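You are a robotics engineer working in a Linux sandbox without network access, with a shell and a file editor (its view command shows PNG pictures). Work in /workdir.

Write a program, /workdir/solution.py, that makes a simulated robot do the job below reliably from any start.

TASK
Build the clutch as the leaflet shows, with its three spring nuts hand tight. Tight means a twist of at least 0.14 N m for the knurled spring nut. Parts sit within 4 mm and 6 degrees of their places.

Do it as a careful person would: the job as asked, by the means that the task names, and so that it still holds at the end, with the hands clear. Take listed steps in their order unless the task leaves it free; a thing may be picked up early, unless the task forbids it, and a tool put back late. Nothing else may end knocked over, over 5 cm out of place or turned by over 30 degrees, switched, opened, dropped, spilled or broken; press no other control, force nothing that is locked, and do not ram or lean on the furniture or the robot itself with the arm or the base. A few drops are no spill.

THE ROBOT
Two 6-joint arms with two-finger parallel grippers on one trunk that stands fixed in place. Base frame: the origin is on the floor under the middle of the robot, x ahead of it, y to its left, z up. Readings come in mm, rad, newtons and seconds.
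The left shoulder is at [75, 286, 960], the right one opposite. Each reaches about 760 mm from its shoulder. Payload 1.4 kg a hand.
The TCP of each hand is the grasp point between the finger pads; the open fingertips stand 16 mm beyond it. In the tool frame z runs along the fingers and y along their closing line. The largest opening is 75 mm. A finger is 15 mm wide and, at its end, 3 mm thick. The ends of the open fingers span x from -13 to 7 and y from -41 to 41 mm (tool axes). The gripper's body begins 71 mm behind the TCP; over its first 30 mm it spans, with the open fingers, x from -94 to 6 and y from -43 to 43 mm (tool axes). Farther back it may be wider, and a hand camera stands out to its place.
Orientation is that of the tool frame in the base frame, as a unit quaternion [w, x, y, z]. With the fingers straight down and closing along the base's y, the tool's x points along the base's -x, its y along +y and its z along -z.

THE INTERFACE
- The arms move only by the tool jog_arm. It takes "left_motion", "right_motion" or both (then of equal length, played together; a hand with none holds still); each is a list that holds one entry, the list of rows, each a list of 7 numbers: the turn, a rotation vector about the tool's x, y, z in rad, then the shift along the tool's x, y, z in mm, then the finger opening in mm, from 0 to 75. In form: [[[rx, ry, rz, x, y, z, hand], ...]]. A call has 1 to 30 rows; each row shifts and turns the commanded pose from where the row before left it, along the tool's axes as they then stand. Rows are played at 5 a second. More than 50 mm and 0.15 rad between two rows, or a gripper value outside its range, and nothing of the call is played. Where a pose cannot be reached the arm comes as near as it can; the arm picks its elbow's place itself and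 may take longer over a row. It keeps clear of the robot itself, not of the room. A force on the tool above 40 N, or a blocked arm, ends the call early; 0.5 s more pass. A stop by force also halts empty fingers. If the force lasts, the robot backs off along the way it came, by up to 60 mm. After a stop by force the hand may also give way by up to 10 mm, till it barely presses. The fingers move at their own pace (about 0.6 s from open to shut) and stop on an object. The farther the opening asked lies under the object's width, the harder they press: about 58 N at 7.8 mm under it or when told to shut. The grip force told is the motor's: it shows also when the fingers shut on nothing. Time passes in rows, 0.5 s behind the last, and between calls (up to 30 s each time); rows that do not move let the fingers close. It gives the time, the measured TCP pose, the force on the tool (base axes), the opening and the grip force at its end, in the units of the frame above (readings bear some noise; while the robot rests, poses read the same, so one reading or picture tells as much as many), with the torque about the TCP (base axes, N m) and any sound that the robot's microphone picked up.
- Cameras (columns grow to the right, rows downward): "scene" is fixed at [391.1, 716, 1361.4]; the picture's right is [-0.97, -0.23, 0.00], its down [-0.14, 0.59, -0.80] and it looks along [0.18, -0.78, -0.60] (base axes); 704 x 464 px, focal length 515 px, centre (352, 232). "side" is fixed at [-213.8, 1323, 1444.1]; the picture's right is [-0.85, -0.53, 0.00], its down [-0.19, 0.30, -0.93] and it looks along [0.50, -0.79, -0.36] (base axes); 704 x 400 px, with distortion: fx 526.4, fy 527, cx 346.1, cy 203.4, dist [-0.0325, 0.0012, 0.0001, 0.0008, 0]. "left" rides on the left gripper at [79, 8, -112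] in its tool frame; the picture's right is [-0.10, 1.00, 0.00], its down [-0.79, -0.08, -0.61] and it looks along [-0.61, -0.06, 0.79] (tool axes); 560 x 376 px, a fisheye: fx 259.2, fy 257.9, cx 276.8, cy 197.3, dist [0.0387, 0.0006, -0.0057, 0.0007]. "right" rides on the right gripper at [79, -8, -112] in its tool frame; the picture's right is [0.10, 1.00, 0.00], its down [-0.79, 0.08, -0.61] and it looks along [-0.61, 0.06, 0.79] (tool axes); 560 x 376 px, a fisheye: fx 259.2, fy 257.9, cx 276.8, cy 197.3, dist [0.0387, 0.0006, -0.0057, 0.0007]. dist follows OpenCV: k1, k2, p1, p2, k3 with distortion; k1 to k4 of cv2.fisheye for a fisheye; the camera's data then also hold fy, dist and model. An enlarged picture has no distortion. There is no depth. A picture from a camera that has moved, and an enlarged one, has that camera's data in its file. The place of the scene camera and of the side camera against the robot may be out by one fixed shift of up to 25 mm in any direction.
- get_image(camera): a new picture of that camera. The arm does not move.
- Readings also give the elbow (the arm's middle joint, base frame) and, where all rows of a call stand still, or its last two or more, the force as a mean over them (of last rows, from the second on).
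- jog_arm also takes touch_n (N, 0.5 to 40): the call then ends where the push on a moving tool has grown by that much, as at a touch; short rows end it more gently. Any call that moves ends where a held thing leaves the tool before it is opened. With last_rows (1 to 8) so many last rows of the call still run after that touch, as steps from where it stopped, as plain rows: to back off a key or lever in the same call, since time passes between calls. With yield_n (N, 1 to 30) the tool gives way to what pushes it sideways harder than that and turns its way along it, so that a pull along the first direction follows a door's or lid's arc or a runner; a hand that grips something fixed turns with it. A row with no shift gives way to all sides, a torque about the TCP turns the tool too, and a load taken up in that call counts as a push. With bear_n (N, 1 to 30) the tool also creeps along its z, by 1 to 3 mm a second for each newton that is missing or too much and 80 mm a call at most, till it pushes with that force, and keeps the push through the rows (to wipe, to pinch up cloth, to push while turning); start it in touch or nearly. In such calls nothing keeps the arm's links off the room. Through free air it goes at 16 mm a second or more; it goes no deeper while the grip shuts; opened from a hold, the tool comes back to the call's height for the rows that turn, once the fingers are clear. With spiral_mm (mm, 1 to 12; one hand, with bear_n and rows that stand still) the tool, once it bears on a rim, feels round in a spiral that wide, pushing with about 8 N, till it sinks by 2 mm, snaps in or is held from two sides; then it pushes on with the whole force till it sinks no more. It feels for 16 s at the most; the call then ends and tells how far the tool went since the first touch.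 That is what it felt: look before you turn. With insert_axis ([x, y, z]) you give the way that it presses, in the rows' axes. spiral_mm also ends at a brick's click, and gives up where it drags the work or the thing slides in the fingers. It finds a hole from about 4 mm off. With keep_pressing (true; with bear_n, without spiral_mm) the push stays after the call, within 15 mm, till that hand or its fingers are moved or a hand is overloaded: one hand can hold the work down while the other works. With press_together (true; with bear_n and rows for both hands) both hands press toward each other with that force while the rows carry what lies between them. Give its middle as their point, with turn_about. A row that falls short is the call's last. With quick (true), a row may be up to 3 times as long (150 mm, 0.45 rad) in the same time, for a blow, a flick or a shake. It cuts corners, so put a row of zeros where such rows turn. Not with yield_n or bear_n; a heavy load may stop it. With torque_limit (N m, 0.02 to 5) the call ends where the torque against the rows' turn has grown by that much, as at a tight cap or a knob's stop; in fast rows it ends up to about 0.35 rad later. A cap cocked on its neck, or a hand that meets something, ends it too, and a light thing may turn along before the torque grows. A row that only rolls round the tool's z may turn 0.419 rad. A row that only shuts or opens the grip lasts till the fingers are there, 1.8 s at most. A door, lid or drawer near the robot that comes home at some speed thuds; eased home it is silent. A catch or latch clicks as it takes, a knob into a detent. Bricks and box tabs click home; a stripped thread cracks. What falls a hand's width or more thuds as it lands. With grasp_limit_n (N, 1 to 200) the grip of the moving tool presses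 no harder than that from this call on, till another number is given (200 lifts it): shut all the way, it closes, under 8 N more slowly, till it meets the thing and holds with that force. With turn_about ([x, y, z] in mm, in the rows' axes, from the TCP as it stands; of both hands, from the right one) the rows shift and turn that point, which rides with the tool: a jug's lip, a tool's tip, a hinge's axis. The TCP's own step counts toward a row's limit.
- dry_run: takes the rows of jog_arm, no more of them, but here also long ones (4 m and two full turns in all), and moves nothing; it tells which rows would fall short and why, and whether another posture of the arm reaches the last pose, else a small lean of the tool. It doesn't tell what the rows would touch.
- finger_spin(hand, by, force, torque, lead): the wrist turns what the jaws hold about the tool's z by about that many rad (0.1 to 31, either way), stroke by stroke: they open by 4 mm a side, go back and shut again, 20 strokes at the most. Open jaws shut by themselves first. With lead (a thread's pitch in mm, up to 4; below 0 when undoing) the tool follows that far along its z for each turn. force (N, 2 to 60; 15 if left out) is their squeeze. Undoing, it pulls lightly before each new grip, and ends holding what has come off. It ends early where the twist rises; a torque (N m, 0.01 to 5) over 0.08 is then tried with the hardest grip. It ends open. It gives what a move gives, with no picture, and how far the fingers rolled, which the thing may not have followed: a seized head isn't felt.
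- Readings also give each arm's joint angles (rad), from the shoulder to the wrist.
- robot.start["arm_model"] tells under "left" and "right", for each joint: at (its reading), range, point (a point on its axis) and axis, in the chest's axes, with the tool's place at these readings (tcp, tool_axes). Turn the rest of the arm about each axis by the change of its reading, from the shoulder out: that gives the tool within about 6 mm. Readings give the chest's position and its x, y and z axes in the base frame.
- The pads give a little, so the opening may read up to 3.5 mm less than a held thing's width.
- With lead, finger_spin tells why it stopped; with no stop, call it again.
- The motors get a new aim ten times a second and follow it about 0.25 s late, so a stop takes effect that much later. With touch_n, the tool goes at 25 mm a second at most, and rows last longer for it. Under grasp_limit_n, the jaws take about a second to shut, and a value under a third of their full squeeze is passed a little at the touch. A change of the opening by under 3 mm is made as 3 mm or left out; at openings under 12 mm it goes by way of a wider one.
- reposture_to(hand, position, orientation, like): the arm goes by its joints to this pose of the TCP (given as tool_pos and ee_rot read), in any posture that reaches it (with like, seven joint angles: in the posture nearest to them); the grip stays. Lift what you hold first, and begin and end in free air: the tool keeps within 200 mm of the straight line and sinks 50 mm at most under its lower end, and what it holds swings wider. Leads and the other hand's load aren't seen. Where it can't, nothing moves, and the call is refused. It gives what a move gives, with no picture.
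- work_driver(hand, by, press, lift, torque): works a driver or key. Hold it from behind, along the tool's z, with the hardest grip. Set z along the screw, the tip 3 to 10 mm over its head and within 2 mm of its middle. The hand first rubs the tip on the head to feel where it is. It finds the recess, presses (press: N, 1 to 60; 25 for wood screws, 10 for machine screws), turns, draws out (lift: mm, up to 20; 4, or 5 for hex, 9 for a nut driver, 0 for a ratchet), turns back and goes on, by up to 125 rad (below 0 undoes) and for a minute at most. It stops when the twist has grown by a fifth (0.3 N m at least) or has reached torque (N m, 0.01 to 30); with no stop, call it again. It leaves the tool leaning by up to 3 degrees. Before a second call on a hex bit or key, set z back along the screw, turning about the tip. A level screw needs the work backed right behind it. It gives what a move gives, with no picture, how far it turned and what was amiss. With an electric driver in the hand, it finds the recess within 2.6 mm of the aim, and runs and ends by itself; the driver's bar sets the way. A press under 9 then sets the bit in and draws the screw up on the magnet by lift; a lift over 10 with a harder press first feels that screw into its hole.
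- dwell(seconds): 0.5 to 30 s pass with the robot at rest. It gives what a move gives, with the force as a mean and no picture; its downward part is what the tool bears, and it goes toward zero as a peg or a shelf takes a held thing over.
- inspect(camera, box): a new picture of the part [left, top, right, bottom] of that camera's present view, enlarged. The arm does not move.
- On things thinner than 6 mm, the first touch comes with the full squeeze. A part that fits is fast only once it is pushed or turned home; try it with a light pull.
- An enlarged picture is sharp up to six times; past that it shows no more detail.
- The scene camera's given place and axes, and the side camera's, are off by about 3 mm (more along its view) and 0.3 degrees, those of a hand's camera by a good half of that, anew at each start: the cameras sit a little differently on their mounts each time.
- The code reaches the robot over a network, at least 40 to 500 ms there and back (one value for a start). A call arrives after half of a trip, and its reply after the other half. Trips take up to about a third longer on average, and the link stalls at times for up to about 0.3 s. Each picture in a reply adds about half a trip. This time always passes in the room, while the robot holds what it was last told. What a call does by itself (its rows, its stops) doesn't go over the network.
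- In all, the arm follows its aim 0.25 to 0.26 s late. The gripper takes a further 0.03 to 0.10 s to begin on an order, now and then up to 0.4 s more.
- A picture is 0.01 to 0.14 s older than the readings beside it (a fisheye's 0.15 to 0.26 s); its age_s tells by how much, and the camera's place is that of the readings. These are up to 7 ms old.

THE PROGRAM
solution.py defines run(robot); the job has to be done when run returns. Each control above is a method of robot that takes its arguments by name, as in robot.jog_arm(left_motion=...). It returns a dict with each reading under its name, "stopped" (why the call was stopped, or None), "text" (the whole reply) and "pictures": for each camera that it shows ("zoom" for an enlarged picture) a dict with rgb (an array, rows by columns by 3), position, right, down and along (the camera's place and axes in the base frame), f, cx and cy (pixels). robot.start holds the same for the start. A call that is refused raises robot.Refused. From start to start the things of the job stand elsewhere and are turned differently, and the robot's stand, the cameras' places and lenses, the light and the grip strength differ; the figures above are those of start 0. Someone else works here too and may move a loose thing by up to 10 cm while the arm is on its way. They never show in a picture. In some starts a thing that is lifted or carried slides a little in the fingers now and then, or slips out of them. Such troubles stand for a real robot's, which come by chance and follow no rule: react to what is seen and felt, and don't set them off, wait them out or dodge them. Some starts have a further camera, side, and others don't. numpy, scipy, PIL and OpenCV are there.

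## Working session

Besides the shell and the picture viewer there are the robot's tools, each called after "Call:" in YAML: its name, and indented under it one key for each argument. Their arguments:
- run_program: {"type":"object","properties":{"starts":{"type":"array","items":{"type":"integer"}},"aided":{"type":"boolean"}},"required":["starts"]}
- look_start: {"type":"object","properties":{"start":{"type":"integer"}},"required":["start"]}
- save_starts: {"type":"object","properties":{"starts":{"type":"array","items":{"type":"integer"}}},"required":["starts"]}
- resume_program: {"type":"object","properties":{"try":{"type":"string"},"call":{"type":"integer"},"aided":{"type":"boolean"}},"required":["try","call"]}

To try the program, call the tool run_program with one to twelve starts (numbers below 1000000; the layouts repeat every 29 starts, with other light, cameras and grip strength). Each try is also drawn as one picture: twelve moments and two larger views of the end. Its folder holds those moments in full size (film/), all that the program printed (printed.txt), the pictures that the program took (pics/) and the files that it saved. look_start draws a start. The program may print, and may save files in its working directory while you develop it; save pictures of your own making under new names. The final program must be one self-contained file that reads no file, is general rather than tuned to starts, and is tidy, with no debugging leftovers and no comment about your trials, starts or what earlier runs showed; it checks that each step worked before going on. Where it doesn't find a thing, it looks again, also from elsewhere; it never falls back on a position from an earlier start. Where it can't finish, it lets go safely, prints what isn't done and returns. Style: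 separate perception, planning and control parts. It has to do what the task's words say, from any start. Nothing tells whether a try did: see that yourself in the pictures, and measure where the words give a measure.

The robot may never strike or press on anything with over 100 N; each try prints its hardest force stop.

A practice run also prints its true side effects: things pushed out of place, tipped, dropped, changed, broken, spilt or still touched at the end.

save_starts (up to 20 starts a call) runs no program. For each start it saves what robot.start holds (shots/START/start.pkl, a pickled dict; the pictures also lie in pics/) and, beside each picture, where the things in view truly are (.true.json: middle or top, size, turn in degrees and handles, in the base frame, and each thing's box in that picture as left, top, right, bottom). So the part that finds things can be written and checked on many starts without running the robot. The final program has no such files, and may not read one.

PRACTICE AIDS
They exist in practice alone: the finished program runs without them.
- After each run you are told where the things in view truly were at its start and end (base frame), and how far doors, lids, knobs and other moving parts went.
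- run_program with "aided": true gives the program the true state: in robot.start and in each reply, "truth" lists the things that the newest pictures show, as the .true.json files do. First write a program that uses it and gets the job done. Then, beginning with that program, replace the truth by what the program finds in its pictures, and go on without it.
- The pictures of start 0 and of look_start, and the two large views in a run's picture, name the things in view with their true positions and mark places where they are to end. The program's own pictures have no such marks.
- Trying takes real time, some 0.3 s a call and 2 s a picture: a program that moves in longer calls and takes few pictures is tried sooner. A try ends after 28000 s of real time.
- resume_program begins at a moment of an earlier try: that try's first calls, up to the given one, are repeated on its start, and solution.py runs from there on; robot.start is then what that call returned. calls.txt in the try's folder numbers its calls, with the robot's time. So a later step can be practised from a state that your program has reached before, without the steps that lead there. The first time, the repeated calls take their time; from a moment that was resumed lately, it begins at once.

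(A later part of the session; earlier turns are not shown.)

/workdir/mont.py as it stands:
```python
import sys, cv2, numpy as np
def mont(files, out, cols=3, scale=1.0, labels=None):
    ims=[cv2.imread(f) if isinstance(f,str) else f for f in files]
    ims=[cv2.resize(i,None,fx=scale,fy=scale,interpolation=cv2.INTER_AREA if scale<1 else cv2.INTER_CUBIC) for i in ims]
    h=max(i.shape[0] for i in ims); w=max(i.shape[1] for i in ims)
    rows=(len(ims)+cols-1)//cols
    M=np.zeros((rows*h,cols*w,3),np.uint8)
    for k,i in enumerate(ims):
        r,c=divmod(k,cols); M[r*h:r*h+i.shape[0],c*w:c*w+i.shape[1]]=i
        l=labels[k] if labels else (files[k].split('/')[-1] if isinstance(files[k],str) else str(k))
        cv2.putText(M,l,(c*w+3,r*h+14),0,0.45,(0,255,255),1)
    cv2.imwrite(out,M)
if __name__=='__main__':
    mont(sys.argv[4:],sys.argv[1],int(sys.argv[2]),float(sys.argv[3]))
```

```bash
cd /workdir && sed -n '/^ 749 c578 in hand/,/^ 779/p' runs/026_start130/log.txt | cut -c1-190; ls runs/026_start130/dbg | sed -n 246,256p; cd runs/026_start130/dbg; python3 /workdir/mont.py /workdir/tmp/a.png 4 0.55 24[6-9]* 25[0-3]*
```

```text
 749 c578 in hand [-2.1 -0.1 -0.4] [ 0.4 -0.3 -0.4]
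 749 c578 placing [ 20.7 -12.4  61. ] tilt 0.0 yaw -170.0 pitch 50 cost 1.02
 752 c579 travel left lag [ 0.8 -2.7 -1. ] [-0.   0.  -0.3] r 489
 760 c581 travel right lag [ 0.5 -0.7  3.6] [-0.1  0.  -0.1] r 631
 760 c582 #248 right basket q 0.41 476 innov [0.1 0.9 0.2] [-0.3  0.   0.1] UNSEEN
 760 c583 #249 left basket q 0.65 545 innov [ 0.2  0.8 -0.8] [ 0.1 -0.1  0. ] sur 1
 760 c583 #250 left cup q 0.59 95 innov [ 9.2  1.1 -2.2] [-0.3 -0.4  0. ] SLIP 44 sur 11
 771 c591   settle 8 [ -9.5  -0.8 -14. ] [0.4 0.5 0.2] -> [1.3 0.5 0.1] [ 0.1 -0.1 -0. ] press -6.6 UNSETTLED
 771 c592 #251 right basket q 0.37 524 innov [-1.6  0.7  2.7] [-0.2 -0.2  0.3] UNSEEN
 771 c593 #252 left basket q 0.66 553 innov [-0.  -0.1 -0.2] [ 0. -0. -0.] sur 0
 771 c593 #253 left cup q 0.53 97 innov [ 2.5 -1.7 -0.6] [-0.5  0.4  0. ] sur 8
 771 c593   lined [-1.2  1.7  0.4] [ 0.4 -0.3  0.1]
 778 c599   settle 6 [-1.2  1.7  0.4] [ 0.4 -0.3  0.1] -> [ 0.1 -0.1  0.3] [-0.   0.3 -0.1] press -9.4 
 778 c600 #254 right basket q 0.39 453 innov [ 0.2  2.3 -0. ] [-0.1 -0.2 -0.1] UNSEEN
 778 c600 TROUBLE the part in the hand cannot be seen
 781 c602 #255 right cup q 0.72 112 innov [-6.7 -0.7  0.8] [-0.6  3.8 -0. ] sur 2
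 789 c604 travel right lag [1.2 1.  2.4] [-0.1 -0.3  0. ] r 388
 789 c605 #256 right tray q 0.65 445 innov [-2.6  2.8  5.1] [ 0.1 -0.6  0.2] sur 26
 789 c606 #257 right cup q 0.64 115 innov [-2.6 -0.7  0.4] [ 0.2  0.3 -0. ] sur 2
 792 c607   settle 1 [ -0.4   2.  -16.4] [ 0.3 -0.4  0.2] -> [ 0.1 -1.2 -0.9] [-0.1 -0.4 -0.2] press -1.7 
 796 c611   lower 0.1,-1.2,-11.6/-2 0.4,-0.0,-8.7/-2 -0.3,0.3,-5.1/-2 -0.3,0.4,-2.3/-1 0.5,-0.1,0.1/-1 turn [-0.  0. -0.]
 799 c614   TRUTH put down (array([-7.2, -0.6, -0. ]), 'tilt', 0, 'believed 0', 'z', [749.0, 771.0], 'yaw', -13.0)
 806 c617 travel right lag [ 1.2 -0.2  2.7] [ 0.2 -0.3  0.1] r 437
 806 c618 #258 right tray q 0.74 154 innov [-1.   1.6 -0.6] [0.1 0.  0.1] sur 3
 806 c619 #259 right cup q 0.82 144 innov [-0.1  0.   0.4] [0.1 0.3 0. ] sur 1
 806 c619 MOVE spring cup [ 456.2 -247.3  749. ] tilt 0.0 yaw -0.0 right cost 1.12 pitch 50 rest False
 812 c620 travel right lag [0.4 0.5 3.6] [-0.  -0.5 -0.2] r 394
 812 c621 #260 right cup q 0.67 137 innov [-5.8  2.1  4. ] [-1.2  3.3 -0. ] SLIP 57 sur 3
 814 c623 #261 right cup q 0.66 136 innov [-0.7  0.7  0.6] [ 0.2 -1.   0. ] sur 4
 816 c625   settle 2 [ 1.9  1.4 -0.4] [ 0.1 -0.9 -0.1] -> [-0.   0.2  0.9] [ 0.1 -0.1 -0.2] press -0.7 
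 821 c629   lower -0.0,0.2,-15.5/-1 -0.4,-0.7,-11.4/1 -0.4,-0.3,-6.3/1 0.6,0.6,-0.7/0 -0.8,-0.4,0.2/0 turn [-0.1  0.1  0.1]
 821 c630 #262 right cup q 0.67 129 innov [ 1.2 -0.4 -1.4] [ 0.2 -1.   0. ] sur 10
 822 c631   settle 1 [ 0.2 -0.9 -1.1] [ 0.  -0.3  0.1] -> [-0.  -0.5 -0.7] [-0.  -0.1 -0.1] press 0.8 
 822 c631   TRUTH before grip (array([-0.9, -0.3, -1.4]), 'tilt', 0, 'believed 3', 'z', [749.0, 771.0], 'yaw', -13.0)
 824 c632 grip 25.00 expected 25.00
 826 c634 #263 right cup q 0.75 118 innov [ 1.2  1.1 -0.5] [ 0.1 -1.1  0. ] sur 2
 826 c634 in hand [-0.5  0.1  0.3] [ 0.  -0.9 -0. ]
 826 c634 placing [ 20.7 -12.4  59.1] tilt 0.0 yaw 180.0 pitch 49 cost 0.90
 834 c636 travel right lag [1.3 1.7 4.3] [ 0.1 -0.1 -0.1] r 634
 834 c637 #264 right basket q 0.44 440 innov [-0.1  0.2 -0.8] [ 0.1 -0.1 -0.2] UNSEEN
 834 c638 #265 left basket q 0.64 565 innov [ 0. -0.  0.] [-0. -0.  0.] sur 0
 834 c638 #266 left cup q 0.57 87 innov [ 6.7  1.  -2.1] [-0.  -0.5 -0. ] sur 23
 841 c643   settle 5 [ -7.9  -2.7 -14.1] [-0.   0.4  0.2] -> [-0.3  0.1 -0.2] [-0.1 -0.  -0.1] press -9.7 
 841 c644 #267 right basket q 0.44 493 innov [-0.7  1.   1.7] [ 0.4 -0.4 -0.2] UNSEEN
 841 c645 #268 left basket q 0.65 557 innov [-0.1 -0.1 -0.1] [ 0. -0. -0.] sur 0
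 841 c645 #269 left cup q 0.48 86 innov [ 2.4  0.  -1. ] [-0.1 -0.1 -0. ] sur 21
 841 c645   lined [-2.6  0.   0.7] [-0.1  0.1 -0. ]
 851 c653   settle 8 [-2.6  0.   0.7] [-0.1  0.1 -0. ] -> [ 0.1 -0.6 -1.3] [-0.1  0.3  0.1] press -4.4 UNSETTLED
 851 c654 #270 right basket q 0.43 485 innov [-1.7  2.3  1.6] [ 0.2  0.3 -0.1] UNSEEN
 851 c654 TROUBLE the part in the hand cannot be seen
 854 c656 #271 right cup q 0.75 118 innov [-4.2 -1.4  1.4] [-0.   0.3 -0. ] sur 1
 862 c658 travel right lag [0.7 1.3 1.9] [-0.2 -0.4 -0.1] r 395
 862 c659 #272 right tray q 0.62 468 innov [-3.3  2.2  1.9] [-0.1 -0.2  0.2] sur 15
 862 c660 #273 right cup q 0.71 119 innov [-2.4 -0.6  0.6] [ 0. -0.  0.] sur 1
 865 c661   settle 1 [ -0.4   2.  -18.7] [0.4 0.3 0.3] -> [ 0.4  0.8 -2.4] [ 0.1 -0.2  0.2] press -0.9 
 869 c665   lower 0.4,0.8,-13.1/-1 1.1,0.7,-9.3/-2 2.1,-1.0,-4.4/-3 0.1,-0.6,-2.4/-2 -0.8,0.1,-0.3/-2 turn [ 0.1 -0.1  0.1]
 872 c668   TRUTH put down (array([-3.1, -0.7, -0. ]), 'tilt', 0, 'believed 0', 'z', [749.0, 771.0], 'yaw', -13.0)
 879 c671 travel right lag [1.6 0.9 2. ] [-0.  -0.2 -0. ] r 438
 879 c672 #274 right tray q 0.75 154 innov [-0.8  1.4 -0.5] [0.  0.  0.1] sur 3
 879 c673 #275 right cup q 0.82 144 innov [-0.2  0.   0.4] [0.2 0.3 0. ] sur 1
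 879 c673 MOVE spring cup [ 459.9 -246.7  749. ] tilt 0.0 yaw -0.0 right cost 1.12 pitch 50 rest False
 885 c674 travel right lag [1.9 1.4 2.1] [-0.  -0.6 -0.1] r 399
 885 c675 #276 right cup q 0.68 131 innov [-4.3  1.9  3.5] [-0.6  1.6  0. ] sur 19
 887 c677 #277 right cup q 0.77 137 innov [-1.9 -0.6  1.8] [-0.2 -0.6  0. ] sur 5
 888 c678   settle 1 [-1.2  1.   0.6] [ 0.1 -0.2 -0. ] -> [0.5 0.5 1.5] [ 0.  -0.4 -0.1] press -1.0 
 891 c681   lower 0.5,0.5,-14.8/-1 -0.1,-0.3,-9.8/-1 -1.0,-0.2,-4.3/-1 -0.1,0.7,-0.4/-0 turn [ 0.1  0.1 -0.1]
 891 c682 #278 right cup q 0.76 129 innov [-0.6  0.1 -0.9] [-0.2 -0.6  0. ] sur 10
 893 c683   settle 1 [ 0.   1.  -1.5] [ 0.  0. -0.] -> [0.8 0.4 0.9] [ 0.1 -0.2 -0.1] press -1.3 
 893 c683   TRUTH before grip (array([-2.5, -0.9, -0.1]), 'tilt', 0, 'believed 0', 'z', [749.0, 771.0], 'yaw', -13.0)
 895 c684 grip 25.00 expected 25.00
 897 c686 #279 right cup q 0.75 124 innov [-0.8  0.3  0.9] [ 3.  -0.2 -0. ] sur 4
 897 c686 in hand [-2.1  1.3 -0.2] [-2.  -0.8  2.3]
 897 c686 placing [ 20.7 -12.4  61.6] tilt 0.0 yaw 180.0 pitch 49 cost 1.05
 905 c688 travel right lag [-0.1  1.2  3.2] [-0.   0.2  0.1] r 632
 905 c689 #280 right basket q 0.45 438 innov [-0.1  0.6 -0.9] [ 0.2 -0.1 -0.2] sur 5
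 905 c690 #281 right cup q 0.76 124 innov [-0.4 -0.2  0.2] [-0.   0.1 -0. ] sur 0
 905 c691 #282 left basket q 0.65 569 innov [ 0.1 -0.   0.1] [-0.  0.  0.] sur 0
 905 c691 #283 left cup q 0.58 89 innov [ 6.4  1.4 -2.5] [-0.5 -0.   0. ] SLIP 41 sur 7
 912 c695   settle 4 [ -6.2  -2.3 -13.7] [ 0.6 -0.2 -0.2] -> [ 0.  -0.5  0.4] [ 0.2  0.1 -0.2] press -8.4 
 912 c696 #284 right basket q 0.41 461 innov [-2.1  1.8  1.4] [ 0.3 -0.1  0.1] UNSEEN
 912 c697 #285 left basket q 0.65 551 innov [-0.  -0.1 -0.1] [ 0. -0. -0.] sur 0
 912 c697 #286 left cup q 0.53 94 innov [ 2.7 -0.9 -1.2] [-0.1  0.4 -0. ] sur 20
 912 c697   lined [-2.6  0.1  1.2] [ 0.1 -0.1  0. ]
 914 c698   settle 1 [-2.6  0.1  1.2] [ 0.1 -0.1  0. ] -> [-0.1  0.2  1.2] [-0.1 -0.2 -0. ] press -8.4 
 914 c699 #287 right basket q 0.41 485 innov [-0.9  2.   1.9] [ 0.2 -0.5 -0.1] UNSEEN
 914 c699 TROUBLE the part in the hand cannot be seen
 917 c701 #288 right cup q 0.69 111 innov [-4.6 -1.5  0.9] [-2.   4.8  0. ] sur 1
 925 c703 travel right lag [1.  1.6 1.7] [ 0.1 -0.6  0. ] r 386
 925 c704 #289 right tray q 0.66 440 innov [-2.3  2.8  0.8] [-0.1 -0.1  0.3] sur 10
 925 c705 #290 right cup q 0.63 113 innov [-2.6 -0.6  0.6] [ 0.7 -0.7  0. ] sur 4
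 929 c707   settle 2 [ -1.    0.4 -18.6] [-0.4  1.   0.2] -> [-0.4  0.5 -1.5] [ 0.1 -0.1 -0.1] press -1.8 
 934 c712   lower -0.4,0.5,-12.2/-2 -0.7,-0.7,-9.4/-1 -0.7,-0.0,-6.4/-1 -0.8,-0.3,-4.0/-1 -0.4,0.4,-0.8/-1 -0.6,-0.4,0.9/-1 turn [-0.2  0.1  0.1]
 937 c715   TRUTH put down (array([-6. , -0.7, -0. ]), 'tilt', 0, 'believed 0', 'z', [749.0, 771.0], 'yaw', -14.0)
 944 c718 travel right lag [ 1.  -0.3  1.1] [-0.1 -0.5 -0.2] r 437
 944 c719 #291 right tray q 0.76 155 innov [-0.5  0.6 -0.6] [0.  0.  0.1] sur 2
 944 c720 #292 right cup q 0.82 144 innov [-0.2  0.1  0.3] [0.2 0.2 0. ] sur 0
 944 c720 MOVE spring cup [ 456.5 -246.6  749. ] tilt 0.0 yaw -0.0 right cost 1.12 pitch 50 rest False
 950 c721 travel right lag [1.6 0.3 2.1] [-0.  -0.2 -0.2] r 395
 950 c722 #293 right cup q 0.68 131 innov [-3.6  2.   3.6] [-0.7  1.6 -0. ] sur 20
 952 c724 #294 right cup q 0.78 136 innov [-2.   0.3  1.3] [-0.2 -0.6  0. ] sur 4
 954 c726   settle 2 [-3.5  1.5  0.6] [ 0.1  0.5 -0. ] -> [ 0.8 -0.5  2. ] [ 0.1 -0.4 -0. ] press -4.2 
 959 c730   lower 0.8,-0.5,-14.4/-4 -1.9,0.1,-12.6/-0 0.5,-0.3,-6.3/-2 0.7,0.3,-1.3/-1 0.3,0.5,0.4/-2 turn [0.  0.  0.2]
 959 c731 #295 right cup q 0.77 128 innov [-0.8 -0.4 -0.7] [-0.2 -0.6  0. ] sur 8
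 959 c731   settle 0 [ 0.2  0.3 -0.5] [-0.1 -0.1  0.2] -> [ 0.2  0.3 -0.5] [-0.1 -0.1  0.2] press -1.8 
 959 c731   TRUTH before grip (array([-2.7, -1.4, -0.1]), 'tilt', 0, 'believed 0', 'z', [749.0, 771.0], 'yaw', -14.0)
 960 c732 grip 25.00 expected 25.00
 963 c734 #296 right cup q 0.77 122 innov [-0.8 -0.5  0.5] [-0.1 -0.4  0. ] sur 0
 963 c734 in hand [0.2 0.1 0.3] [ 0.2 -0.5 -0.2]
 963 c734 placing [ 20.7 -12.4  58.7] tilt 0.0 yaw 180.0 pitch 49 cost 0.88
 971 c736 travel right lag [ 2.  -1.1  3.6] [-0.2  0.   0.2] r 632
 971 c737 #297 right basket q 0.44 432 innov [-0.7  1.  -1.1] [ 0.2 -0.  -0.1] UNSEEN
 971 c738 #298 left basket q 0.63 566 innov [-0.1  0.1  0.1] [-0. -0.  0.] sur 0
 971 c738 #299 left cup q 0.54 85 innov [ 6.9  0.8 -1.6] [-0.6 -0.1  0. ] sur 27
 979 c744   settle 6 [ -8.5   0.7 -13.6] [ 0.2 -0.  -0. ] -> [ 0.5 -0.1  0.4] [-0.1 -0.  -0.3] press -9.5 
 979 c745 #300 right basket q 0.42 493 innov [-0.8  1.9  1.8] [ 0.4 -0.4 -0. ] UNSEEN
 979 c746 #301 left basket q 0.65 557 innov [-0.1 -0.1 -0.1] [ 0. -0. -0.] sur 0
 979 c746 #302 left cup q 0.54 84 innov [ 2.6 -0.2 -0.8] [-0.2  0.3  0. ] sur 19
 979 c746   lined [-2.   0.2  1.1] [-0.2 -0.1 -0.1]
 984 c749   settle 3 [-2.   0.2  1.1] [-0.2 -0.1 -0.1] -> [ 0.1 -0.   1. ] [ 0.2  0.  -0. ] press -9.7 
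 984 c750 #303 right basket q 0.44 487 innov [-0.7  3.4  1.8] [ 0.5 -0.5  0. ] UNSEEN
 984 c750 TROUBLE the part in the hand cannot be seen
 987 c752 #304 right cup q 0.75 127 innov [-5.  -1.6  1.6] [ 0.   0.4 -0. ] sur 2
 995 c754 travel right lag [0.1 1.4 3.1] [ 0.1 -0.4  0.1] r 393
 995 c755 #305 right tray q 0.62 469 innov [-2.3  2.1  1.5] [-0.1 -0.2  0.2] sur 11
 995 c756 #306 right cup q 0.77 122 innov [-2.9 -0.7  0.8] [ 0.1 -0.3  0. ] sur 1
 997 c757   settle 1 [  1.1   1.2 -20.3] [0.  0.4 0.1] -> [ 1.3 -0.5 -1.1] [ 0.2 -0.3 -0. ] press -2.5 
1002 c761   lower 1.3,-0.5,-11.8/-3 1.6,0.3,-8.1/-3 -0.6,-0.1,-5.4/-3 -0.8,-0.1,-2.3/-2 -1.2,-0.3,-0.6/-1 turn [-0.   0.4  0. ]
1005 c764   TRUTH put down (array([-2.8,  0.2, -0. ]), 'tilt', 0, 'believed 0', 'z', [749.0, 771.0], 'yaw', -14.0)
1012 c767 travel right lag [1.3 0.6 2.3] [ 0.2 -0.2  0.1] r 437
1012 c768 #307 right tray q 0.75 155 innov [-0.7  1.1 -0.8] [0.  0.  0.1] sur 3
1012 c769 #308 right cup q 0.82 146 innov [-0.3  0.   0.4] [0.2 0.2 0. ] sur 1
1012 c769 MOVE spring cup [ 459.3 -245.8  749. ] tilt 0.0 yaw -0.0 right cost 1.12 pitch 50 rest False
1017 c770 travel right lag [2.5 2.  3.9] [-0.  -0.4 -0.2] r 399
1017 c771 #309 right cup q 0.64 131 innov [-3.3  1.5  3.5] [-0.6  1.6  0. ] sur 19
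1019 c773 #310 right cup q 0.78 137 innov [-1.9 -0.3  1.1] [-0.2 -0.5  0. ] sur 3
1021 c774   settle 1 [-1.7  0.3  1.3] [0. 0. 0.] -> [-0.1  0.5  2.3] [-0.1 -0.2  0. ] press -1.1 
1024 c777   lower -0.1,0.5,-14.1/-1 0.1,0.4,-10.1/0 0.7,0.2,-4.0/-1 0.9,0.1,1.1/-2 turn [ 0.  -0.3 -0.1]
1024 c778 #311 right cup q 0.76 129 innov [-1.4 -0.1 -0.4] [-0.2 -0.6  0. ] sur 7
1024 c778   settle 0 [0.9 0.4 0.3] [-0.  -0.4 -0.1] -> [0.9 0.4 0.3] [-0.  -0.4 -0.1] press -1.5 
1024 c778   TRUTH before grip (array([-3. , -0.7, -0.1]), 'tilt', 0, 'believed 0', 'z', [749.0, 771.0], 'yaw', -14.0)
1026 c779 grip 25.00 expected 25.00
1028 c781 #312 right cup q 0.78 121 innov [-1.3 -0.3  0.6] [-0.1 -0.5  0. ] sur 1
1028 c781 in hand [-0.6  0.1  0.5] [ 0.2 -0.7 -0.3]
1028 c781 placing [ 20.7 -12.4  59.2] tilt 0.0 yaw 180.0 pitch 49 cost 0.90
1037 c783 travel right lag [1.9 1.3 1.9] [-0.3  0.2  0. ] r 632
1037 c784 #313 right basket q 0.46 438 innov [-0.4  1.4 -0.9] [ 0.2  0.  -0.2] sur 5
1037 c785 #314 right cup q 0.78 120 innov [-1.  -0.4  0.3] [-0.1  0.  -0. ] sur 0
1037 c786 #315 left basket q 0.64 565 innov [-0.  -0.  -0.1] [ 0. -0.  0.] sur 0
1037 c786 #316 left cup q 0.59 83 innov [ 5.5  0.7 -2.4] [-2.3  0.   0. ] SLIP 36 sur 5
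1044 c791   settle 5 [ -7.2  -0.7 -12.5] [ 3.  -0.  -0.1] -> [0.2 0.4 0.7] [-0.1 -0.2  0. ] press -7.8 
1044 c792 #317 right basket q 0.40 521 innov [-0.1  0.3  2.1] [ 0.3 -0.3 -0.2] UNSEEN
1044 c793 #318 left basket q 0.65 557 innov [-0.  -0.1 -0. ] [ 0. -0.  0.] sur 0
1044 c793 #319 left cup q 0.55 88 innov [ 0.8  0.  -1.3] [ 0.1  0.2 -0. ] sur 8
1044 c793   lined [-0.5  0.5  2. ] [-0.3 -0.3  0. ]
1054 c801   settle 8 [-0.5  0.5  2. ] [-0.3 -0.3  0. ] -> [-0.7  0.1 -1.1] [0.  0.1 0. ] press -6.4 UNSETTLED
1054 c802 #320 right basket q 0.43 485 innov [-0.9  2.1  1.4] [ 0.4 -0.3 -0.1] UNSEEN
1054 c802 TROUBLE the part in the hand cannot be seen
1057 c804 #321 right cup q 0.68 115 innov [-4.3 -0.1  1.8] [ 0.5  3.8 -0. ] sur 1
1065 c806 travel right lag [2.8 0.9 1.7] [ 0.1 -0.  -0.3] r 391
1065 c807 #322 right tray q 0.66 445 innov [-1.4  1.   1.2] [-0.  -0.2  0.1] sur 4
1065 c808 #323 right cup q 0.62 113 innov [-1.7 -0.6  0.3] [-0.1  0.1 -0. ] sur 1
1068 c809   settle 1 [ -2.1   0.6 -18.5] [ 0.2 -0.2  0.5] -> [-0.9 -1.1 -3.4] [ 0.2  0.1 -0.2] press 0.5 
1072 c813   lower -0.9,-1.1,-14.1/1 -0.7,-0.4,-10.7/0 1.2,-0.9,-6.0/-1 1.1,0.3,-2.9/-1 0.9,0.3,1.2/-2 turn [-0.  -0.3 -0.2]
1075 c816   TRUTH put down (array([-6.7, -0.8, -0. ]), 'tilt', 0, 'believed 0', 'z', [749.0, 771.0], 'yaw', -13.0)
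1082 c819 travel right lag [3.  1.4 2.5] [-0.1 -0.2  0.1] r 439
1082 c820 #324 right tray q 0.76 154 innov [-0.1  0.5 -0.5] [-0.  -0.   0.1] sur 1
1082 c821 #325 right cup q 0.83 144 innov [-0.2 -0.   0.3] [0.1 0.2 0. ] sur 0
1082 c821 MOVE spring cup [ 455.9 -247.1  749. ] tilt 0.0 yaw -0.0 right cost 1.12 pitch 50 rest False
1088 c822 travel right lag [3.1 2.5 4.4] [-0.1 -0.3 -0.3] r 396
1088 c823 #326 right cup q 0.67 131 innov [-3.2  2.   3.6] [-0.7  1.6  0. ] sur 19
1090 c825 #327 right cup q 0.78 137 innov [-2.3 -1.2  1.1] [-0.2 -0.5  0. ] sur 3
1091 c826   settle 1 [-2.2 -1.1  1.2] [-0.1  0.2 -0.1] -> [0.4 0.2 2.9] [-0.  -0.4 -0.1] press -2.0 
1095 c829   lower 0.4,0.2,-13.5/-2 0.8,-0.3,-8.7/-1 0.2,-0.0,-3.8/-1 -0.5,0.0,1.2/-2 turn [0.3 0.2 0.2]
1095 c830 #328 right cup q 0.74 133 innov [-1.7  0.7 -0.6] [-0.2 -0.6  0. ] sur 10
1096 c831   settle 1 [-0.8  1.1  0.3] [0.3 0.1 0.3] -> [-0.6 -0.4  0.4] [-0.4 -0.  -0.2] press -2.0 
1096 c831   TRUTH before grip (array([-3.7, -0.8, -0. ]), 'tilt', 0, 'believed 0', 'z', [749.0, 771.0], 'yaw', -13.0)
1098 c832 grip 25.00 expected 25.00
1100 c834 #329 right cup q 0.74 127 innov [-1.2 -0.8  0.6] [-1.2 -0.8  0. ] sur 1
1100 c834 in hand [-1.3 -0.5 -0.2] [ 1.1 -0.5 -1.3]
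< truncated lines 180-781 >
...1  0.2] press -0.2 
2369 c1669   stroke 957 [0.2 0.3 0.8] [ 0.  -0.   0.2]
2369 c1669   settle 0 [0.2 0.3 0.8] [ 0.  -0.   0.2] -> [0.2 0.3 0.8] [ 0.  -0.   0.2] press -1.1 
2376 c1670   stroke 1044 [-0.6  1.2 -0.2] [-0.2 -0.2  0.2]
2376 c1670   settle 0 [-0.6  1.2 -0.2] [-0.2 -0.2  0.2] -> [-0.6  1.2 -0.2] [-0.2 -0.2  0.2] press -0.2 
2383 c1671   stroke 1131 [-0.5  0.5 -0.1] [ 0.  -0.1  0. ]
2383 c1671   settle 0 [-0.5  0.5 -0.1] [ 0.  -0.1  0. ] -> [-0.5  0.5 -0.1] [ 0.  -0.1  0. ] press -0.2 
2390 c1672   stroke 1218 [-0.5  0.4  1. ] [-0.1  0.   0. ]
2390 c1672   settle 0 [-0.5  0.4  1. ] [-0.1  0.   0. ] -> [-0.5  0.4  1. ] [-0.1  0.   0. ] press -1.4 
2397 c1673   stroke 1305 [-0.8  1.3 -0.4] [ 0.   0.  -0.2]
2397 c1673   settle 0 [-0.8  1.3 -0.4] [ 0.   0.  -0.2] -> [-0.8  1.3 -0.4] [ 0.   0.  -0.2] press 0.1 
2404 c1674   stroke 1392 [-0.3  0.8 -0.5] [-0.1  0.1  0.2]
2404 c1674   settle 0 [-0.3  0.8 -0.5] [-0.1  0.1  0.2] -> [-0.3  0.8 -0.5] [-0.1  0.1  0.2] press 0.2 
2411 c1675   stroke 1479 [-0.6  0.3 -0.3] [-0.2  0.2 -0. ]
2411 c1675   settle 0 [-0.6  0.3 -0.3] [-0.2  0.2 -0. ] -> [-0.6  0.3 -0.3] [-0.2  0.2 -0. ] press -0.0 
2419 c1676   stroke 1566 [-0.6  0.8  0.8] [-0.1 -0.3  0.2]
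2419 c1676   settle 0 [-0.6  0.8  0.8] [-0.1 -0.3  0.2] -> [-0.6  0.8  0.8] [-0.1 -0.3  0.2] press -1.1 
2426 c1677   stroke 1653 [-0.2  0.9  0.6] [-0.2 -0.2 -0.1]
2426 c1677   settle 0 [-0.2  0.9  0.6] [-0.2 -0.2 -0.1] -> [-0.2  0.9  0.6] [-0.2 -0.2 -0.1] press -0.9 
2433 c1678   stroke 1740 [-0.1 -0.4 -0. ] [ 0.1 -0.1  0.1]
2433 c1678   settle 0 [-0.1 -0.4 -0. ] [ 0.1 -0.1  0.1] -> [-0.1 -0.4 -0. ] [ 0.1 -0.1  0.1] press -0.2 
2440 c1679   stroke 1827 [-1.1 -0.5  0.9] [0.1 0.  0. ]
2440 c1679   settle 0 [-1.1 -0.5  0.9] [0.1 0.  0. ] -> [-1.1 -0.5  0.9] [0.1 0.  0. ] press -1.1 
2447 c1680   stroke 1914 [-0.6  1.1 -0. ] [0.1 0.1 0.1]
2447 c1680   settle 0 [-0.6  1.1 -0. ] [0.1 0.1 0.1] -> [-0.6  1.1 -0. ] [0.1 0.1 0.1] press -0.2 
2455 c1681   stroke 2001 [-1.3  0.5 -0.1] [-0.1  0.2  0.2]
2455 c1681   settle 0 [-1.3  0.5 -0.1] [-0.1  0.2  0.2] -> [-1.3  0.5 -0.1] [-0.1  0.2  0.2] press -0.1 
2462 c1682   stroke 2088 [-0.7 -0.5 -0. ] [-0.1 -0.3  0.2]
2462 c1682   settle 0 [-0.7 -0.5 -0. ] [-0.1 -0.3  0.2] -> [-0.7 -0.5 -0. ] [-0.1 -0.3  0.2] press -0.2 
2469 c1683   stroke 2175 [-2.   0.8  0.3] [-0.2  0.   0.1]
2472 c1686   settle 3 [-2.   0.8  0.3] [-0.2  0.   0.1] -> [ 0.3 -0.  -0.6] [0.2 0.1 0. ] press -4.4 
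2479 c1687   stroke 2262 [-1.2  0.9 -4.9] [ 0.8  0.5 -0.2]
2480 c1688   settle 1 [-1.2  0.9 -4.9] [ 0.8  0.5 -0.2] -> [-0.6  0.2 -1. ] [ 0.1  0.4 -0.3] press 0.1 
2480 c1689   TRUTH run down (array([-17.9, -37.4,  -5.4]), 'tilt', 0, 'believed 0', 'z', [822.0, 835.0], 'yaw', -79.0)
2480 c1689   settle 0 [-0.6  0.2 -1. ] [ 0.1  0.4 -0.3] -> [-0.6  0.2 -1. ] [ 0.1  0.4 -0.3] press 0.1 
2492 c1691 !! jog_arm stopped in row 25 (left hand): the torque grew by the amount asked; the commanded pose is now the measured one
2492 c1691   tighten row 25 turned -44.2 gap 17.60 torque [0.13, -0.04, 0.04]
2492 c1692   TRUTH tightened (array([-17.9, -37.4,  -5.4]), 'tilt', 0, 'believed 0', 'z', [822.0, 835.0], 'yaw', -79.0)
2498 c1696   settle 2 [-1.  -2.7 -1.6] [-0.3  0.7  0. ] -> [-0.3 -0.2 -0.2] [-0.1  0.  -0. ] press -6.4 
2501 c1698 !! jog_arm stopped in row 4 (left hand): the torque grew by the amount asked; the commanded pose is now the measured one
2501 c1698   tighten row 4  turned -4.7 gap 17.30 torque [0.12, 0.03, 0.03]
2501 c1699   TRUTH tightened (array([-17.9, -37.4,  -5.4]), 'tilt', 0, 'believed 0', 'z', [822.0, 835.0], 'yaw', -79.0)
2511 c1704 travel left lag [ 0.2 -0.1  1.2] [ 0.2 -0.3  0.4] r 491
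2511 c1705 #575 left basket q 0.62 538 innov [ 0.5  0.7 -0.1] [-0. -0.  0.] sur 1
2511 c1706 #576 right basket q 0.53 493 innov [-6.4  1.9  1.6] [0.1 0.1 0.3] sur 32
2511 c1706 seated ['#577', '#578'] 0.75(82,t0) 0.75(82,t0) 0.75(82,t0) [-21.  -11.9  82. ] tilt 0.4 yaw -0.0
2511 c1706 TIGHT True
2511 c1706 CHECKPOINT 15
2515 c1707 travel right lag [1.6 0.4 1.4] [-0.2  0.2 -1. ] r 437
2515 c1708 #579 right tray q 0.69 118 innov [-6.7 -0.9 -1.6] [ 0.1  0.4 -0.4] sur 61
2515 c1709 #580 right nut q 0.61 114 innov [-0.7  0.5  2.2] [3.7 0.7 0.1] ribs 0.00 0.00 sur 1
2520 c1710 travel right lag [ 2.4  0.7 -0.9] [-1.   0.9 -0.8] r 412
2520 c1711 #581 right tray q 0.47 531 innov [-2.5 -1.5  2.2] [-0.9  0.3 -0.7] sur 34
2520 c1712 #582 right nut q 0.63 121 innov [-11.3   3.    1.4] [0.2 0.1 0. ] ribs 0.67 0.67 SLIP 143 sur 13
2527 c1713 travel right lag [0.7 2.  0.4] [-0.6  0.5 -0.9] r 396
2527 c1714 #583 right tray q 0.29 165 innov [0.2 4.5 1.9] [0.4 0.1 0.2] UNSEEN
2527 c1715 #584 right nut q 0.65 122 innov [-4.1  1.3  4.8] [0.7 0.5 0. ] ribs 0.38 1.06 sur 7
2527 c1715 MOVE knurled spring nut [390.4 -86.4 754.1] tilt 0.3 yaw 179.8 left cost 0.04 pitch 20 rest False
2533 c1716 travel right lag [-1.9  3.7  1.5] [-0.3  0.4 -0.6] r 270
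2536 c1717 travel left lag [-1.2  0.3  3.2] [-0.3 -0.1  0.1] r 512
2536 c1718 #585 left nut q 0.64 119 innov [ 8.8  0.3 -2.4] [-1.1 -0.9 -0. ] ribs 0.00 1.06 sur 6
2539 c1720 #586 left nut q 0.59 121 innov [ 3.2 -0.6 -4. ] [-0.   0.3 -0. ] ribs 0.31 1.37 sur 6
2541 c1722   settle 2 [ 1.5  0.6 -3.5] [-0.1  0.3  0.3] -> [-0.7  0.5 -0.2] [ 0.2  0.1 -0.1] press -0.4 
2546 c1726   lower -0.7,0.5,-16.4/-0 -1.0,0.1,-13.2/1 0.4,0.4,-6.6/-0 -0.9,-0.0,-2.8/1 -0.8,0.3,-0.6/2 turn [ 0.1 -0.  -0. ]
2546 c1727 #587 left nut q 0.56 122 innov [ 1.4 -0.9 -1.7] [-0.1  0.4 -0. ] ribs 0.14 1.51 sur 1
2550 c1731   settle 4 [-0.1  0.3 -1.3] [0.1 0.2 0. ] -> [-0.3  0.4 -0.4] [-0.  0.  0.] press -1.1 
2550 c1731   TRUTH before grip (array([ 2.2,  0.4, -2.7]), 'tilt', 0, 'believed 1', 'z', [749.0, 762.0], 'yaw', 26.0)
2552 c1732 grip 17.60 expected 18.30
2555 c1734 #588 left nut q 0.66 86 innov [ 1.1 -1.  -1.4] [0.8 0.4 0. ] sur 1
2555 c1734 in hand [ 0.6  0.1 -0. ] [-0.3  0.6  0.1]
2555 c1734 placing [ 20.8 -12.   88.2] tilt 0.0 yaw 40.0 pitch 21 cost 0.04
2560 c1735 travel right lag [ 2.2 -1.9  2.9] [-0.7  0.2 -1.2] r 545
2566 c1737 travel left lag [-1.6 -1.2  1.1] [ 0.1  0.  -0.4] r 481
2566 c1738 #589 left basket q 0.66 468 innov [0.4 1.1 0.1] [0.1 0.1 0.1] sur 2
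2566 c1739 #590 left nut q 0.57 86 innov [ 0.8 -0.1 -0.7] [ 0.1 -0.2 -0. ] sur 0
2566 c1740 #591 right basket q 0.56 461 innov [2.  1.6 0.3] [ 0.1 -0.1  0.1] sur 13
2566 c1740 #592 right nut q 0.63 84 innov [ 1.1 -0.2 -1.2] [0.2 0.1 0. ] sur 2
2575 c1747   settle 7 [  0.6   2.1 -11.8] [-0.2  0.2  0.4] -> [-0.3 -0.2  1. ] [ 0.1 -0.1  0.1] press -2.2 
2575 c1748 #593 left basket q 0.68 439 innov [-0.1 -1.1  0. ] [-0.   0.1 -0.1] sur 2
2575 c1749 #594 left nut q 0.55 86 innov [-0.1 -0.1  0. ] [-0.2 -0.1  0. ] sur 0
2575 c1750 #595 right basket q 0.58 441 innov [ 0.2  0.7 -0.5] [-0.   0.   0.2] sur 6
2575 c1750 #596 right nut q 0.72 82 innov [ 0.  -0.1 -0.4] [ 0.3  0.1 -0. ] sur 5
2575 c1750   lined [-0.5 -1.   1.3] [ 0.1 -0.  -0. ]
2581 c1754   settle 4 [-0.5 -1.   1.3] [ 0.1 -0.  -0. ] -> [ 0.1 -0.1  0.9] [-0.3  0.1  0. ] press -3.6 
2581 c1755 #597 left basket q 0.67 454 innov [ 0.  -0.1 -0.1] [ 0.  0. -0.] sur 0
2581 c1756 #598 left nut q 0.55 86 innov [-0. -0.  0.] [-0.2 -0.1 -0. ] sur 0
2581 c1756   lined [ 0.  -0.1  0.9] [-0.2  0.1  0. ]
2586 c1760   lower 0.0,-0.1,-8.4/-4 1.5,-0.5,-5.1/-4 -0.9,-0.2,-5.3/-1 -0.8,0.1,-3.7/1 -0.0,-0.4,-0.2/0 turn [ 0.  -0.1 -0. ]
2586 c1761   TRUTH lowered (array([0.5, 0.1, 1.1]), 'tilt', 0, 'believed 0', 'z', [828.0, 841.0], 'yaw', 68.0)
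2589 c1762 release [ 21.1 -12.7  87.5] tilt 0.3 yaw 0.5
2594 c1765 travel left lag [-0.5 -0.6  1.9] [-0.4 -0.2 -0.3] r 491
2594 c1766 #599 left basket q 0.64 488 innov [-0.3 -1.  -0.4] [ 0.  -0.  -0.1] sur 1
2594 c1767 #600 right basket q 0.59 457 innov [ 0.1  0.3 -0.1] [0.  0.  0.1] sur 3
2594 c1767 seated ['#601', '#602'] 0.73(88,t1) 0.73(88,t1) [ 21.1 -11.9  87.6] tilt 0.8 yaw 0.5
2594 c1768   TRUTH seated (array([0.6, 0.5, 0.3]), 'tilt', 0, 'believed 0', 'z', [828.0, 841.0], 'yaw', 28.0)
2594 c1768 strokes left pitch 15 stroke 90
2599 c1769 travel left lag [-1.1 -1.5 -1.5] [-0.2 -0.1 -0.5] r 483
2599 c1770 #603 left basket q 0.63 535 innov [ 0.8  1.9 -0. ] [0.1 0.  0.1] sur 3
2599 c1771 #604 left nut q 0.57 120 innov [-0.7 -0.   1.2] [ 0.3 -0.2  0. ] ribs 0.00 1.51 sur 1
2601 c1773 #605 left basket q 0.65 478 innov [ 0.5  0.3 -0.1] [0. 0. 0.] sur 1
2601 c1774 #606 left nut q 0.57 120 innov [-0.8 -0.3  1.1] [ 0.2 -0.6 -0. ] ribs 0.46 1.96 sur 2
2604 c1776   settle 2 [-1.3 -0.9 -6.8] [-0.1 -0.1 -0.3] -> [ 0.3 -0.6  1.5] [-0.1 -0.2 -0.2] press -2.9 
2609 c1780   lower 0.3,-0.6,-17.9/-3 -0.8,-0.5,-12.2/-4 0.1,-0.3,-8.7/-2 -1.4,-0.1,-5.0/-1 0.6,-0.5,0.7/-1 turn [-0.1  0.   0.2]
2609 c1781 #607 left basket q 0.67 421 innov [-0.4 -1.2  0.2] [-0.   0.  -0.1] sur 2
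2609 c1782 #608 left nut q 0.59 121 innov [-0.4 -0.2  0.5] [-0.1 -0.1 -0. ] ribs 0.60 2.56 sur 0
2612 c1784   settle 2 [ 0.3 -1.6  1. ] [-0.1 -0.   0.1] -> [-0.6  0.8  0.1] [ 0.   0.1 -0.3] press -2.5 
2619 c1785   stroke 87 [-0.9  0.8 -0.8] [-0.   0.6 -0. ]
2619 c1785   settle 0 [-0.9  0.8 -0.8] [-0.   0.6 -0. ] -> [-0.9  0.8 -0.8] [-0.   0.6 -0. ] press -1.5 
2626 c1786   stroke 174 [-0.6  1.3 -0.9] [ 0.2  0.5 -0.2]
2626 c1786   settle 0 [-0.6  1.3 -0.9] [ 0.2  0.5 -0.2] -> [-0.6  1.3 -0.9] [ 0.2  0.5 -0.2] press -1.5 
2633 c1787   stroke 261 [ 0.1  0.8 -0.5] [ 0.1  0.6 -0.4]
2633 c1787   settle 0 [ 0.1  0.8 -0.5] [ 0.1  0.6 -0.4] -> [ 0.1  0.8 -0.5] [ 0.1  0.6 -0.4] press -1.8 
2641 c1788   stroke 348 [-1.2  0.6 -1.1] [ 0.3  0.8 -0.1]
2641 c1788   settle 0 [-1.2  0.6 -1.1] [ 0.3  0.8 -0.1] -> [-1.2  0.6 -1.1] [ 0.3  0.8 -0.1] press -1.2 
2647 c1789   stroke 435 [-0.4  1.4  0.3] [ 0.2  0.5 -0.4]
2647 c1789   settle 0 [-0.4  1.4  0.3] [ 0.2  0.5 -0.4] -> [-0.4  1.4  0.3] [ 0.2  0.5 -0.4] press -2.6 
2655 c1790   stroke 522 [-0.8  0.1  0.4] [ 0.   0.5 -0.3]
2655 c1790   settle 0 [-0.8  0.1  0.4] [ 0.   0.5 -0.3] -> [-0.8  0.1  0.4] [ 0.   0.5 -0.3] press -2.8 
2661 c1791   stroke 609 [ 0.6  2.3 -0.4] [ 0.2  0.7 -0. ]
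2663 c1792   settle 1 [ 0.6  2.3 -0.4] [ 0.2  0.7 -0. ] -> [-0.1  1.1 -0.6] [ 0.1  0.2 -0.3] press -1.7 
2670 c1793   stroke 696 [-1.  -0.8  0.1] [-0.1 -0.  -0.2]
2670 c1793   settle 0 [-1.  -0.8  0.1] [-0.1 -0.  -0.2] -> [-1.  -0.8  0.1] [-0.1 -0.  -0.2] press -2.5 
2677 c1794   stroke 783 [-0.9  0.7  0.5] [ 0.   0.1 -0.1]
2677 c1794   settle 0 [-0.9  0.7  0.5] [ 0.   0.1 -0.1] -> [-0.9  0.7  0.5] [ 0.   0.1 -0.1] press -2.8 
2684 c1795   stroke 870 [-0.8  0.6  0.3] [ 0.1 -0.1 -0.2]
2684 c1795   settle 0 [-0.8  0.6  0.3] [ 0.1 -0.1 -0.2] -> [-0.8  0.6  0.3] [ 0.1 -0.1 -0.2] press -2.7 
2691 c1796   stroke 957 [ 0.6  1.4 -0.7] [-0.   0.1 -0.3]
2691 c1796   settle 0 [ 0.6  1.4 -0.7] [-0.   0.1 -0.3] -> [ 0.6  1.4 -0.7] [-0.   0.1 -0.3] press -1.6 
2698 c1797   stroke 1044 [-0.4  1.6 -0.6] [-0.1  0.2 -0.2]
2699 c1798   settle 1 [-0.4  1.6 -0.6] [-0.1  0.2 -0.2] -> [-0.5  1.4 -0.6] [-0.1  0.2 -0.2] press -1.8 
2706 c1799   stroke 1131 [0.2 0.4 2.4] [-0.  -0.  -0.1]
2707 c1800   settle 1 [0.2 0.4 2.4] [-0.  -0.  -0.1] -> [0.8 0.4 0.4] [-0.1 -0.3 -0.1] press -4.7 
2715 c1801   stroke 1218 [ 0.6  0.1 -2.2] [-0.1 -0.1  0.1]
2716 c1802   settle 1 [ 0.6  0.1 -2.2] [-0.1 -0.1  0.1] -> [-0.1  0.1 -1.3] [-0.  -0.1 -0.2] press -1.2 
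2723 c1803   stroke 1305 [-1.3  0.2 -1.2] [ 0.2  0.2 -0.2]
2723 c1803   settle 0 [-1.3  0.2 -1.2] [ 0.2  0.2 -0.2] -> [-1.3  0.2 -1.2] [ 0.2  0.2 -0.2] press -1.3 
2730 c1804   stroke 1392 [0.4 1.2 0.4] [ 0.2 -0.2  0. ]
2730 c1804   settle 0 [0.4 1.2 0.4] [ 0.2 -0.2  0. ] -> [0.4 1.2 0.4] [ 0.2 -0.2  0. ] press -2.8 
2738 c1805   stroke 1479 [-0.4  0.7 -0.3] [ 0.1  0.2 -0.2]
2738 c1805   settle 0 [-0.4  0.7 -0.3] [ 0.1  0.2 -0.2] -> [-0.4  0.7 -0.3] [ 0.1  0.2 -0.2] press -2.2 
2745 c1806   stroke 1566 [-0.9  1.1 -0.7] [ 0.2  0.  -0.2]
2745 c1806   settle 0 [-0.9  1.1 -0.7] [ 0.2  0.  -0.2] -> [-0.9  1.1 -0.7] [ 0.2  0.  -0.2] press -1.7 
2752 c1807   stroke 1653 [-0.   1.4  0.2] [ 0.3  0.1 -0. ]
2752 c1807   settle 0 [-0.   1.4  0.2] [ 0.3  0.1 -0. ] -> [-0.   1.4  0.2] [ 0.3  0.1 -0. ] press -2.6 
2760 c1808   stroke 1740 [-1.   0.7 -0.1] [ 0.3 -0.  -0.2]
2760 c1808   settle 0 [-1.   0.7 -0.1] [ 0.3 -0.  -0.2] -> [-1.   0.7 -0.1] [ 0.3 -0.  -0.2] press -2.3 
2767 c1809   stroke 1827 [-0.4  0.6 -0.3] [ 0.1  0.1 -0.2]
2767 c1809   settle 0 [-0.4  0.6 -0.3] [ 0.1  0.1 -0.2] -> [-0.4  0.6 -0.3] [ 0.1  0.1 -0.2] press -2.1 
2774 c1810   stroke 1914 [-0.8  0.6 -0.2] [ 0.3  0.  -0.3]
2774 c1810   settle 0 [-0.8  0.6 -0.2] [ 0.3  0.  -0.3] -> [-0.8  0.6 -0.2] [ 0.3  0.  -0.3] press -2.2 
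2782 c1811   stroke 2001 [0.1 1.2 1.9] [ 0.3 -0.  -0. ]
2782 c1811   settle 0 [0.1 1.2 1.9] [ 0.3 -0.  -0. ] -> [0.1 1.2 1.9] [ 0.3 -0.  -0. ] press -4.3 
2789 c1812   stroke 2088 [-0.4  0.3 -0.5] [ 0.1  0.1 -0. ]
2789 c1812   settle 0 [-0.4  0.3 -0.5] [ 0.1  0.1 -0. ] -> [-0.4  0.3 -0.5] [ 0.1  0.1 -0. ] press -1.9 
2796 c1813   stroke 2175 [-0.2 -0.2  0.3] [0.  0.1 0.1]
2796 c1813   settle 0 [-0.2 -0.2  0.3] [0.  0.1 0.1] -> [-0.2 -0.2  0.3] [0.  0.1 0.1] press -2.6 
2803 c1814   stroke 2262 [-0.8 -0.8 -0. ] [ 0.1  0.1 -0.2]
2803 c1814   settle 0 [-0.8 -0.8 -0. ] [ 0.1  0.1 -0.2] -> [-0.8 -0.8 -0. ] [ 0.1  0.1 -0.2] press -2.0 
2803 c1815   TRUTH run down (array([ 0.8,  0.4, -5.5]), 'tilt', 0, 'believed 0', 'z', [822.0, 835.0], 'yaw', 75.0)
2804 c1816   settle 1 [-0.8 -0.8 -0. ] [ 0.1  0.1 -0.2] -> [-0.8 -0.3 -0.1] [ 0.1  0.1 -0.1] press -1.9 
2815 c1818 !! jog_arm stopped in row 27 (left hand): the torque grew by the amount asked; the commanded pose is now the measured one
2815 c1818   tighten row 27 turned -48.7 gap 17.30 torque [-0.03, -0.13, 0.01]
2815 c1819   TRUTH tightened (array([ 0.8,  0.4, -5.5]), 'tilt', 0, 'believed 0', 'z', [822.0, 835.0], 'yaw', 42.0)
2820 c1822   settle 1 [-1.3  0.4 -0. ] [ 0.1  0.3 -0.3] -> [ 0.8 -0.3  0.8] [-0.1 -0.2 -0.2] press -11.7 
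2825 c1824 !! jog_arm stopped in row 9 (left hand): the torque grew by the amount asked; the commanded pose is now the measured one
2825 c1824   tighten row 9  turned -15.0 gap 17.30 torque [-0.01, 0.02, 0.0]
2825 c1825   TRUTH tightened (array([ 0.8,  0.4, -5.5]), 'tilt', 0, 'believed 0', 'z', [822.0, 835.0], 'yaw', 40.0)
2833 c1830 travel left lag [-0.1  1.2  1.8] [ 0.1 -0.   0.3] r 491
2833 c1831 #609 left basket q 0.63 496 innov [-0.2 -1.  -0.2] [-0.  -0.  -0.1] sur 1
2833 c1832 #610 right basket q 0.59 462 innov [ 0.4 -0.1  0.3] [0.  0.1 0. ] sur 2
2833 c1832 seated ['#611', '#612'] 0.74(82,t0) 0.74(82,t0) 0.40(93,t4) [ 21.  -12.   81.7] tilt 0.5 yaw 0.0
2833 c1832 TIGHT True
2837 c1833 travel left lag [ 0.3 -0.2 -0.1] [ 0.  -0.1 -0.1] r 254
2841 c1834 travel right lag [-1.1  4.5  5.6] [-0.6  0.4 -1.1] r 273
2841 c1834 END cpu 185.94 rss 212
246_right_spring_cup.jpg
247_right_spring_cup.jpg
248_right_clutch_basket.jpg
249_left_clutch_basket.jpg
250_left_spring_cup.jpg
251_right_clutch_basket.jpg
252_left_clutch_basket.jpg
253_left_spring_cup.jpg
254_right_clutch_basket.jpg
255_right_spring_cup.jpg
256_right_parts_tray.jpg
```

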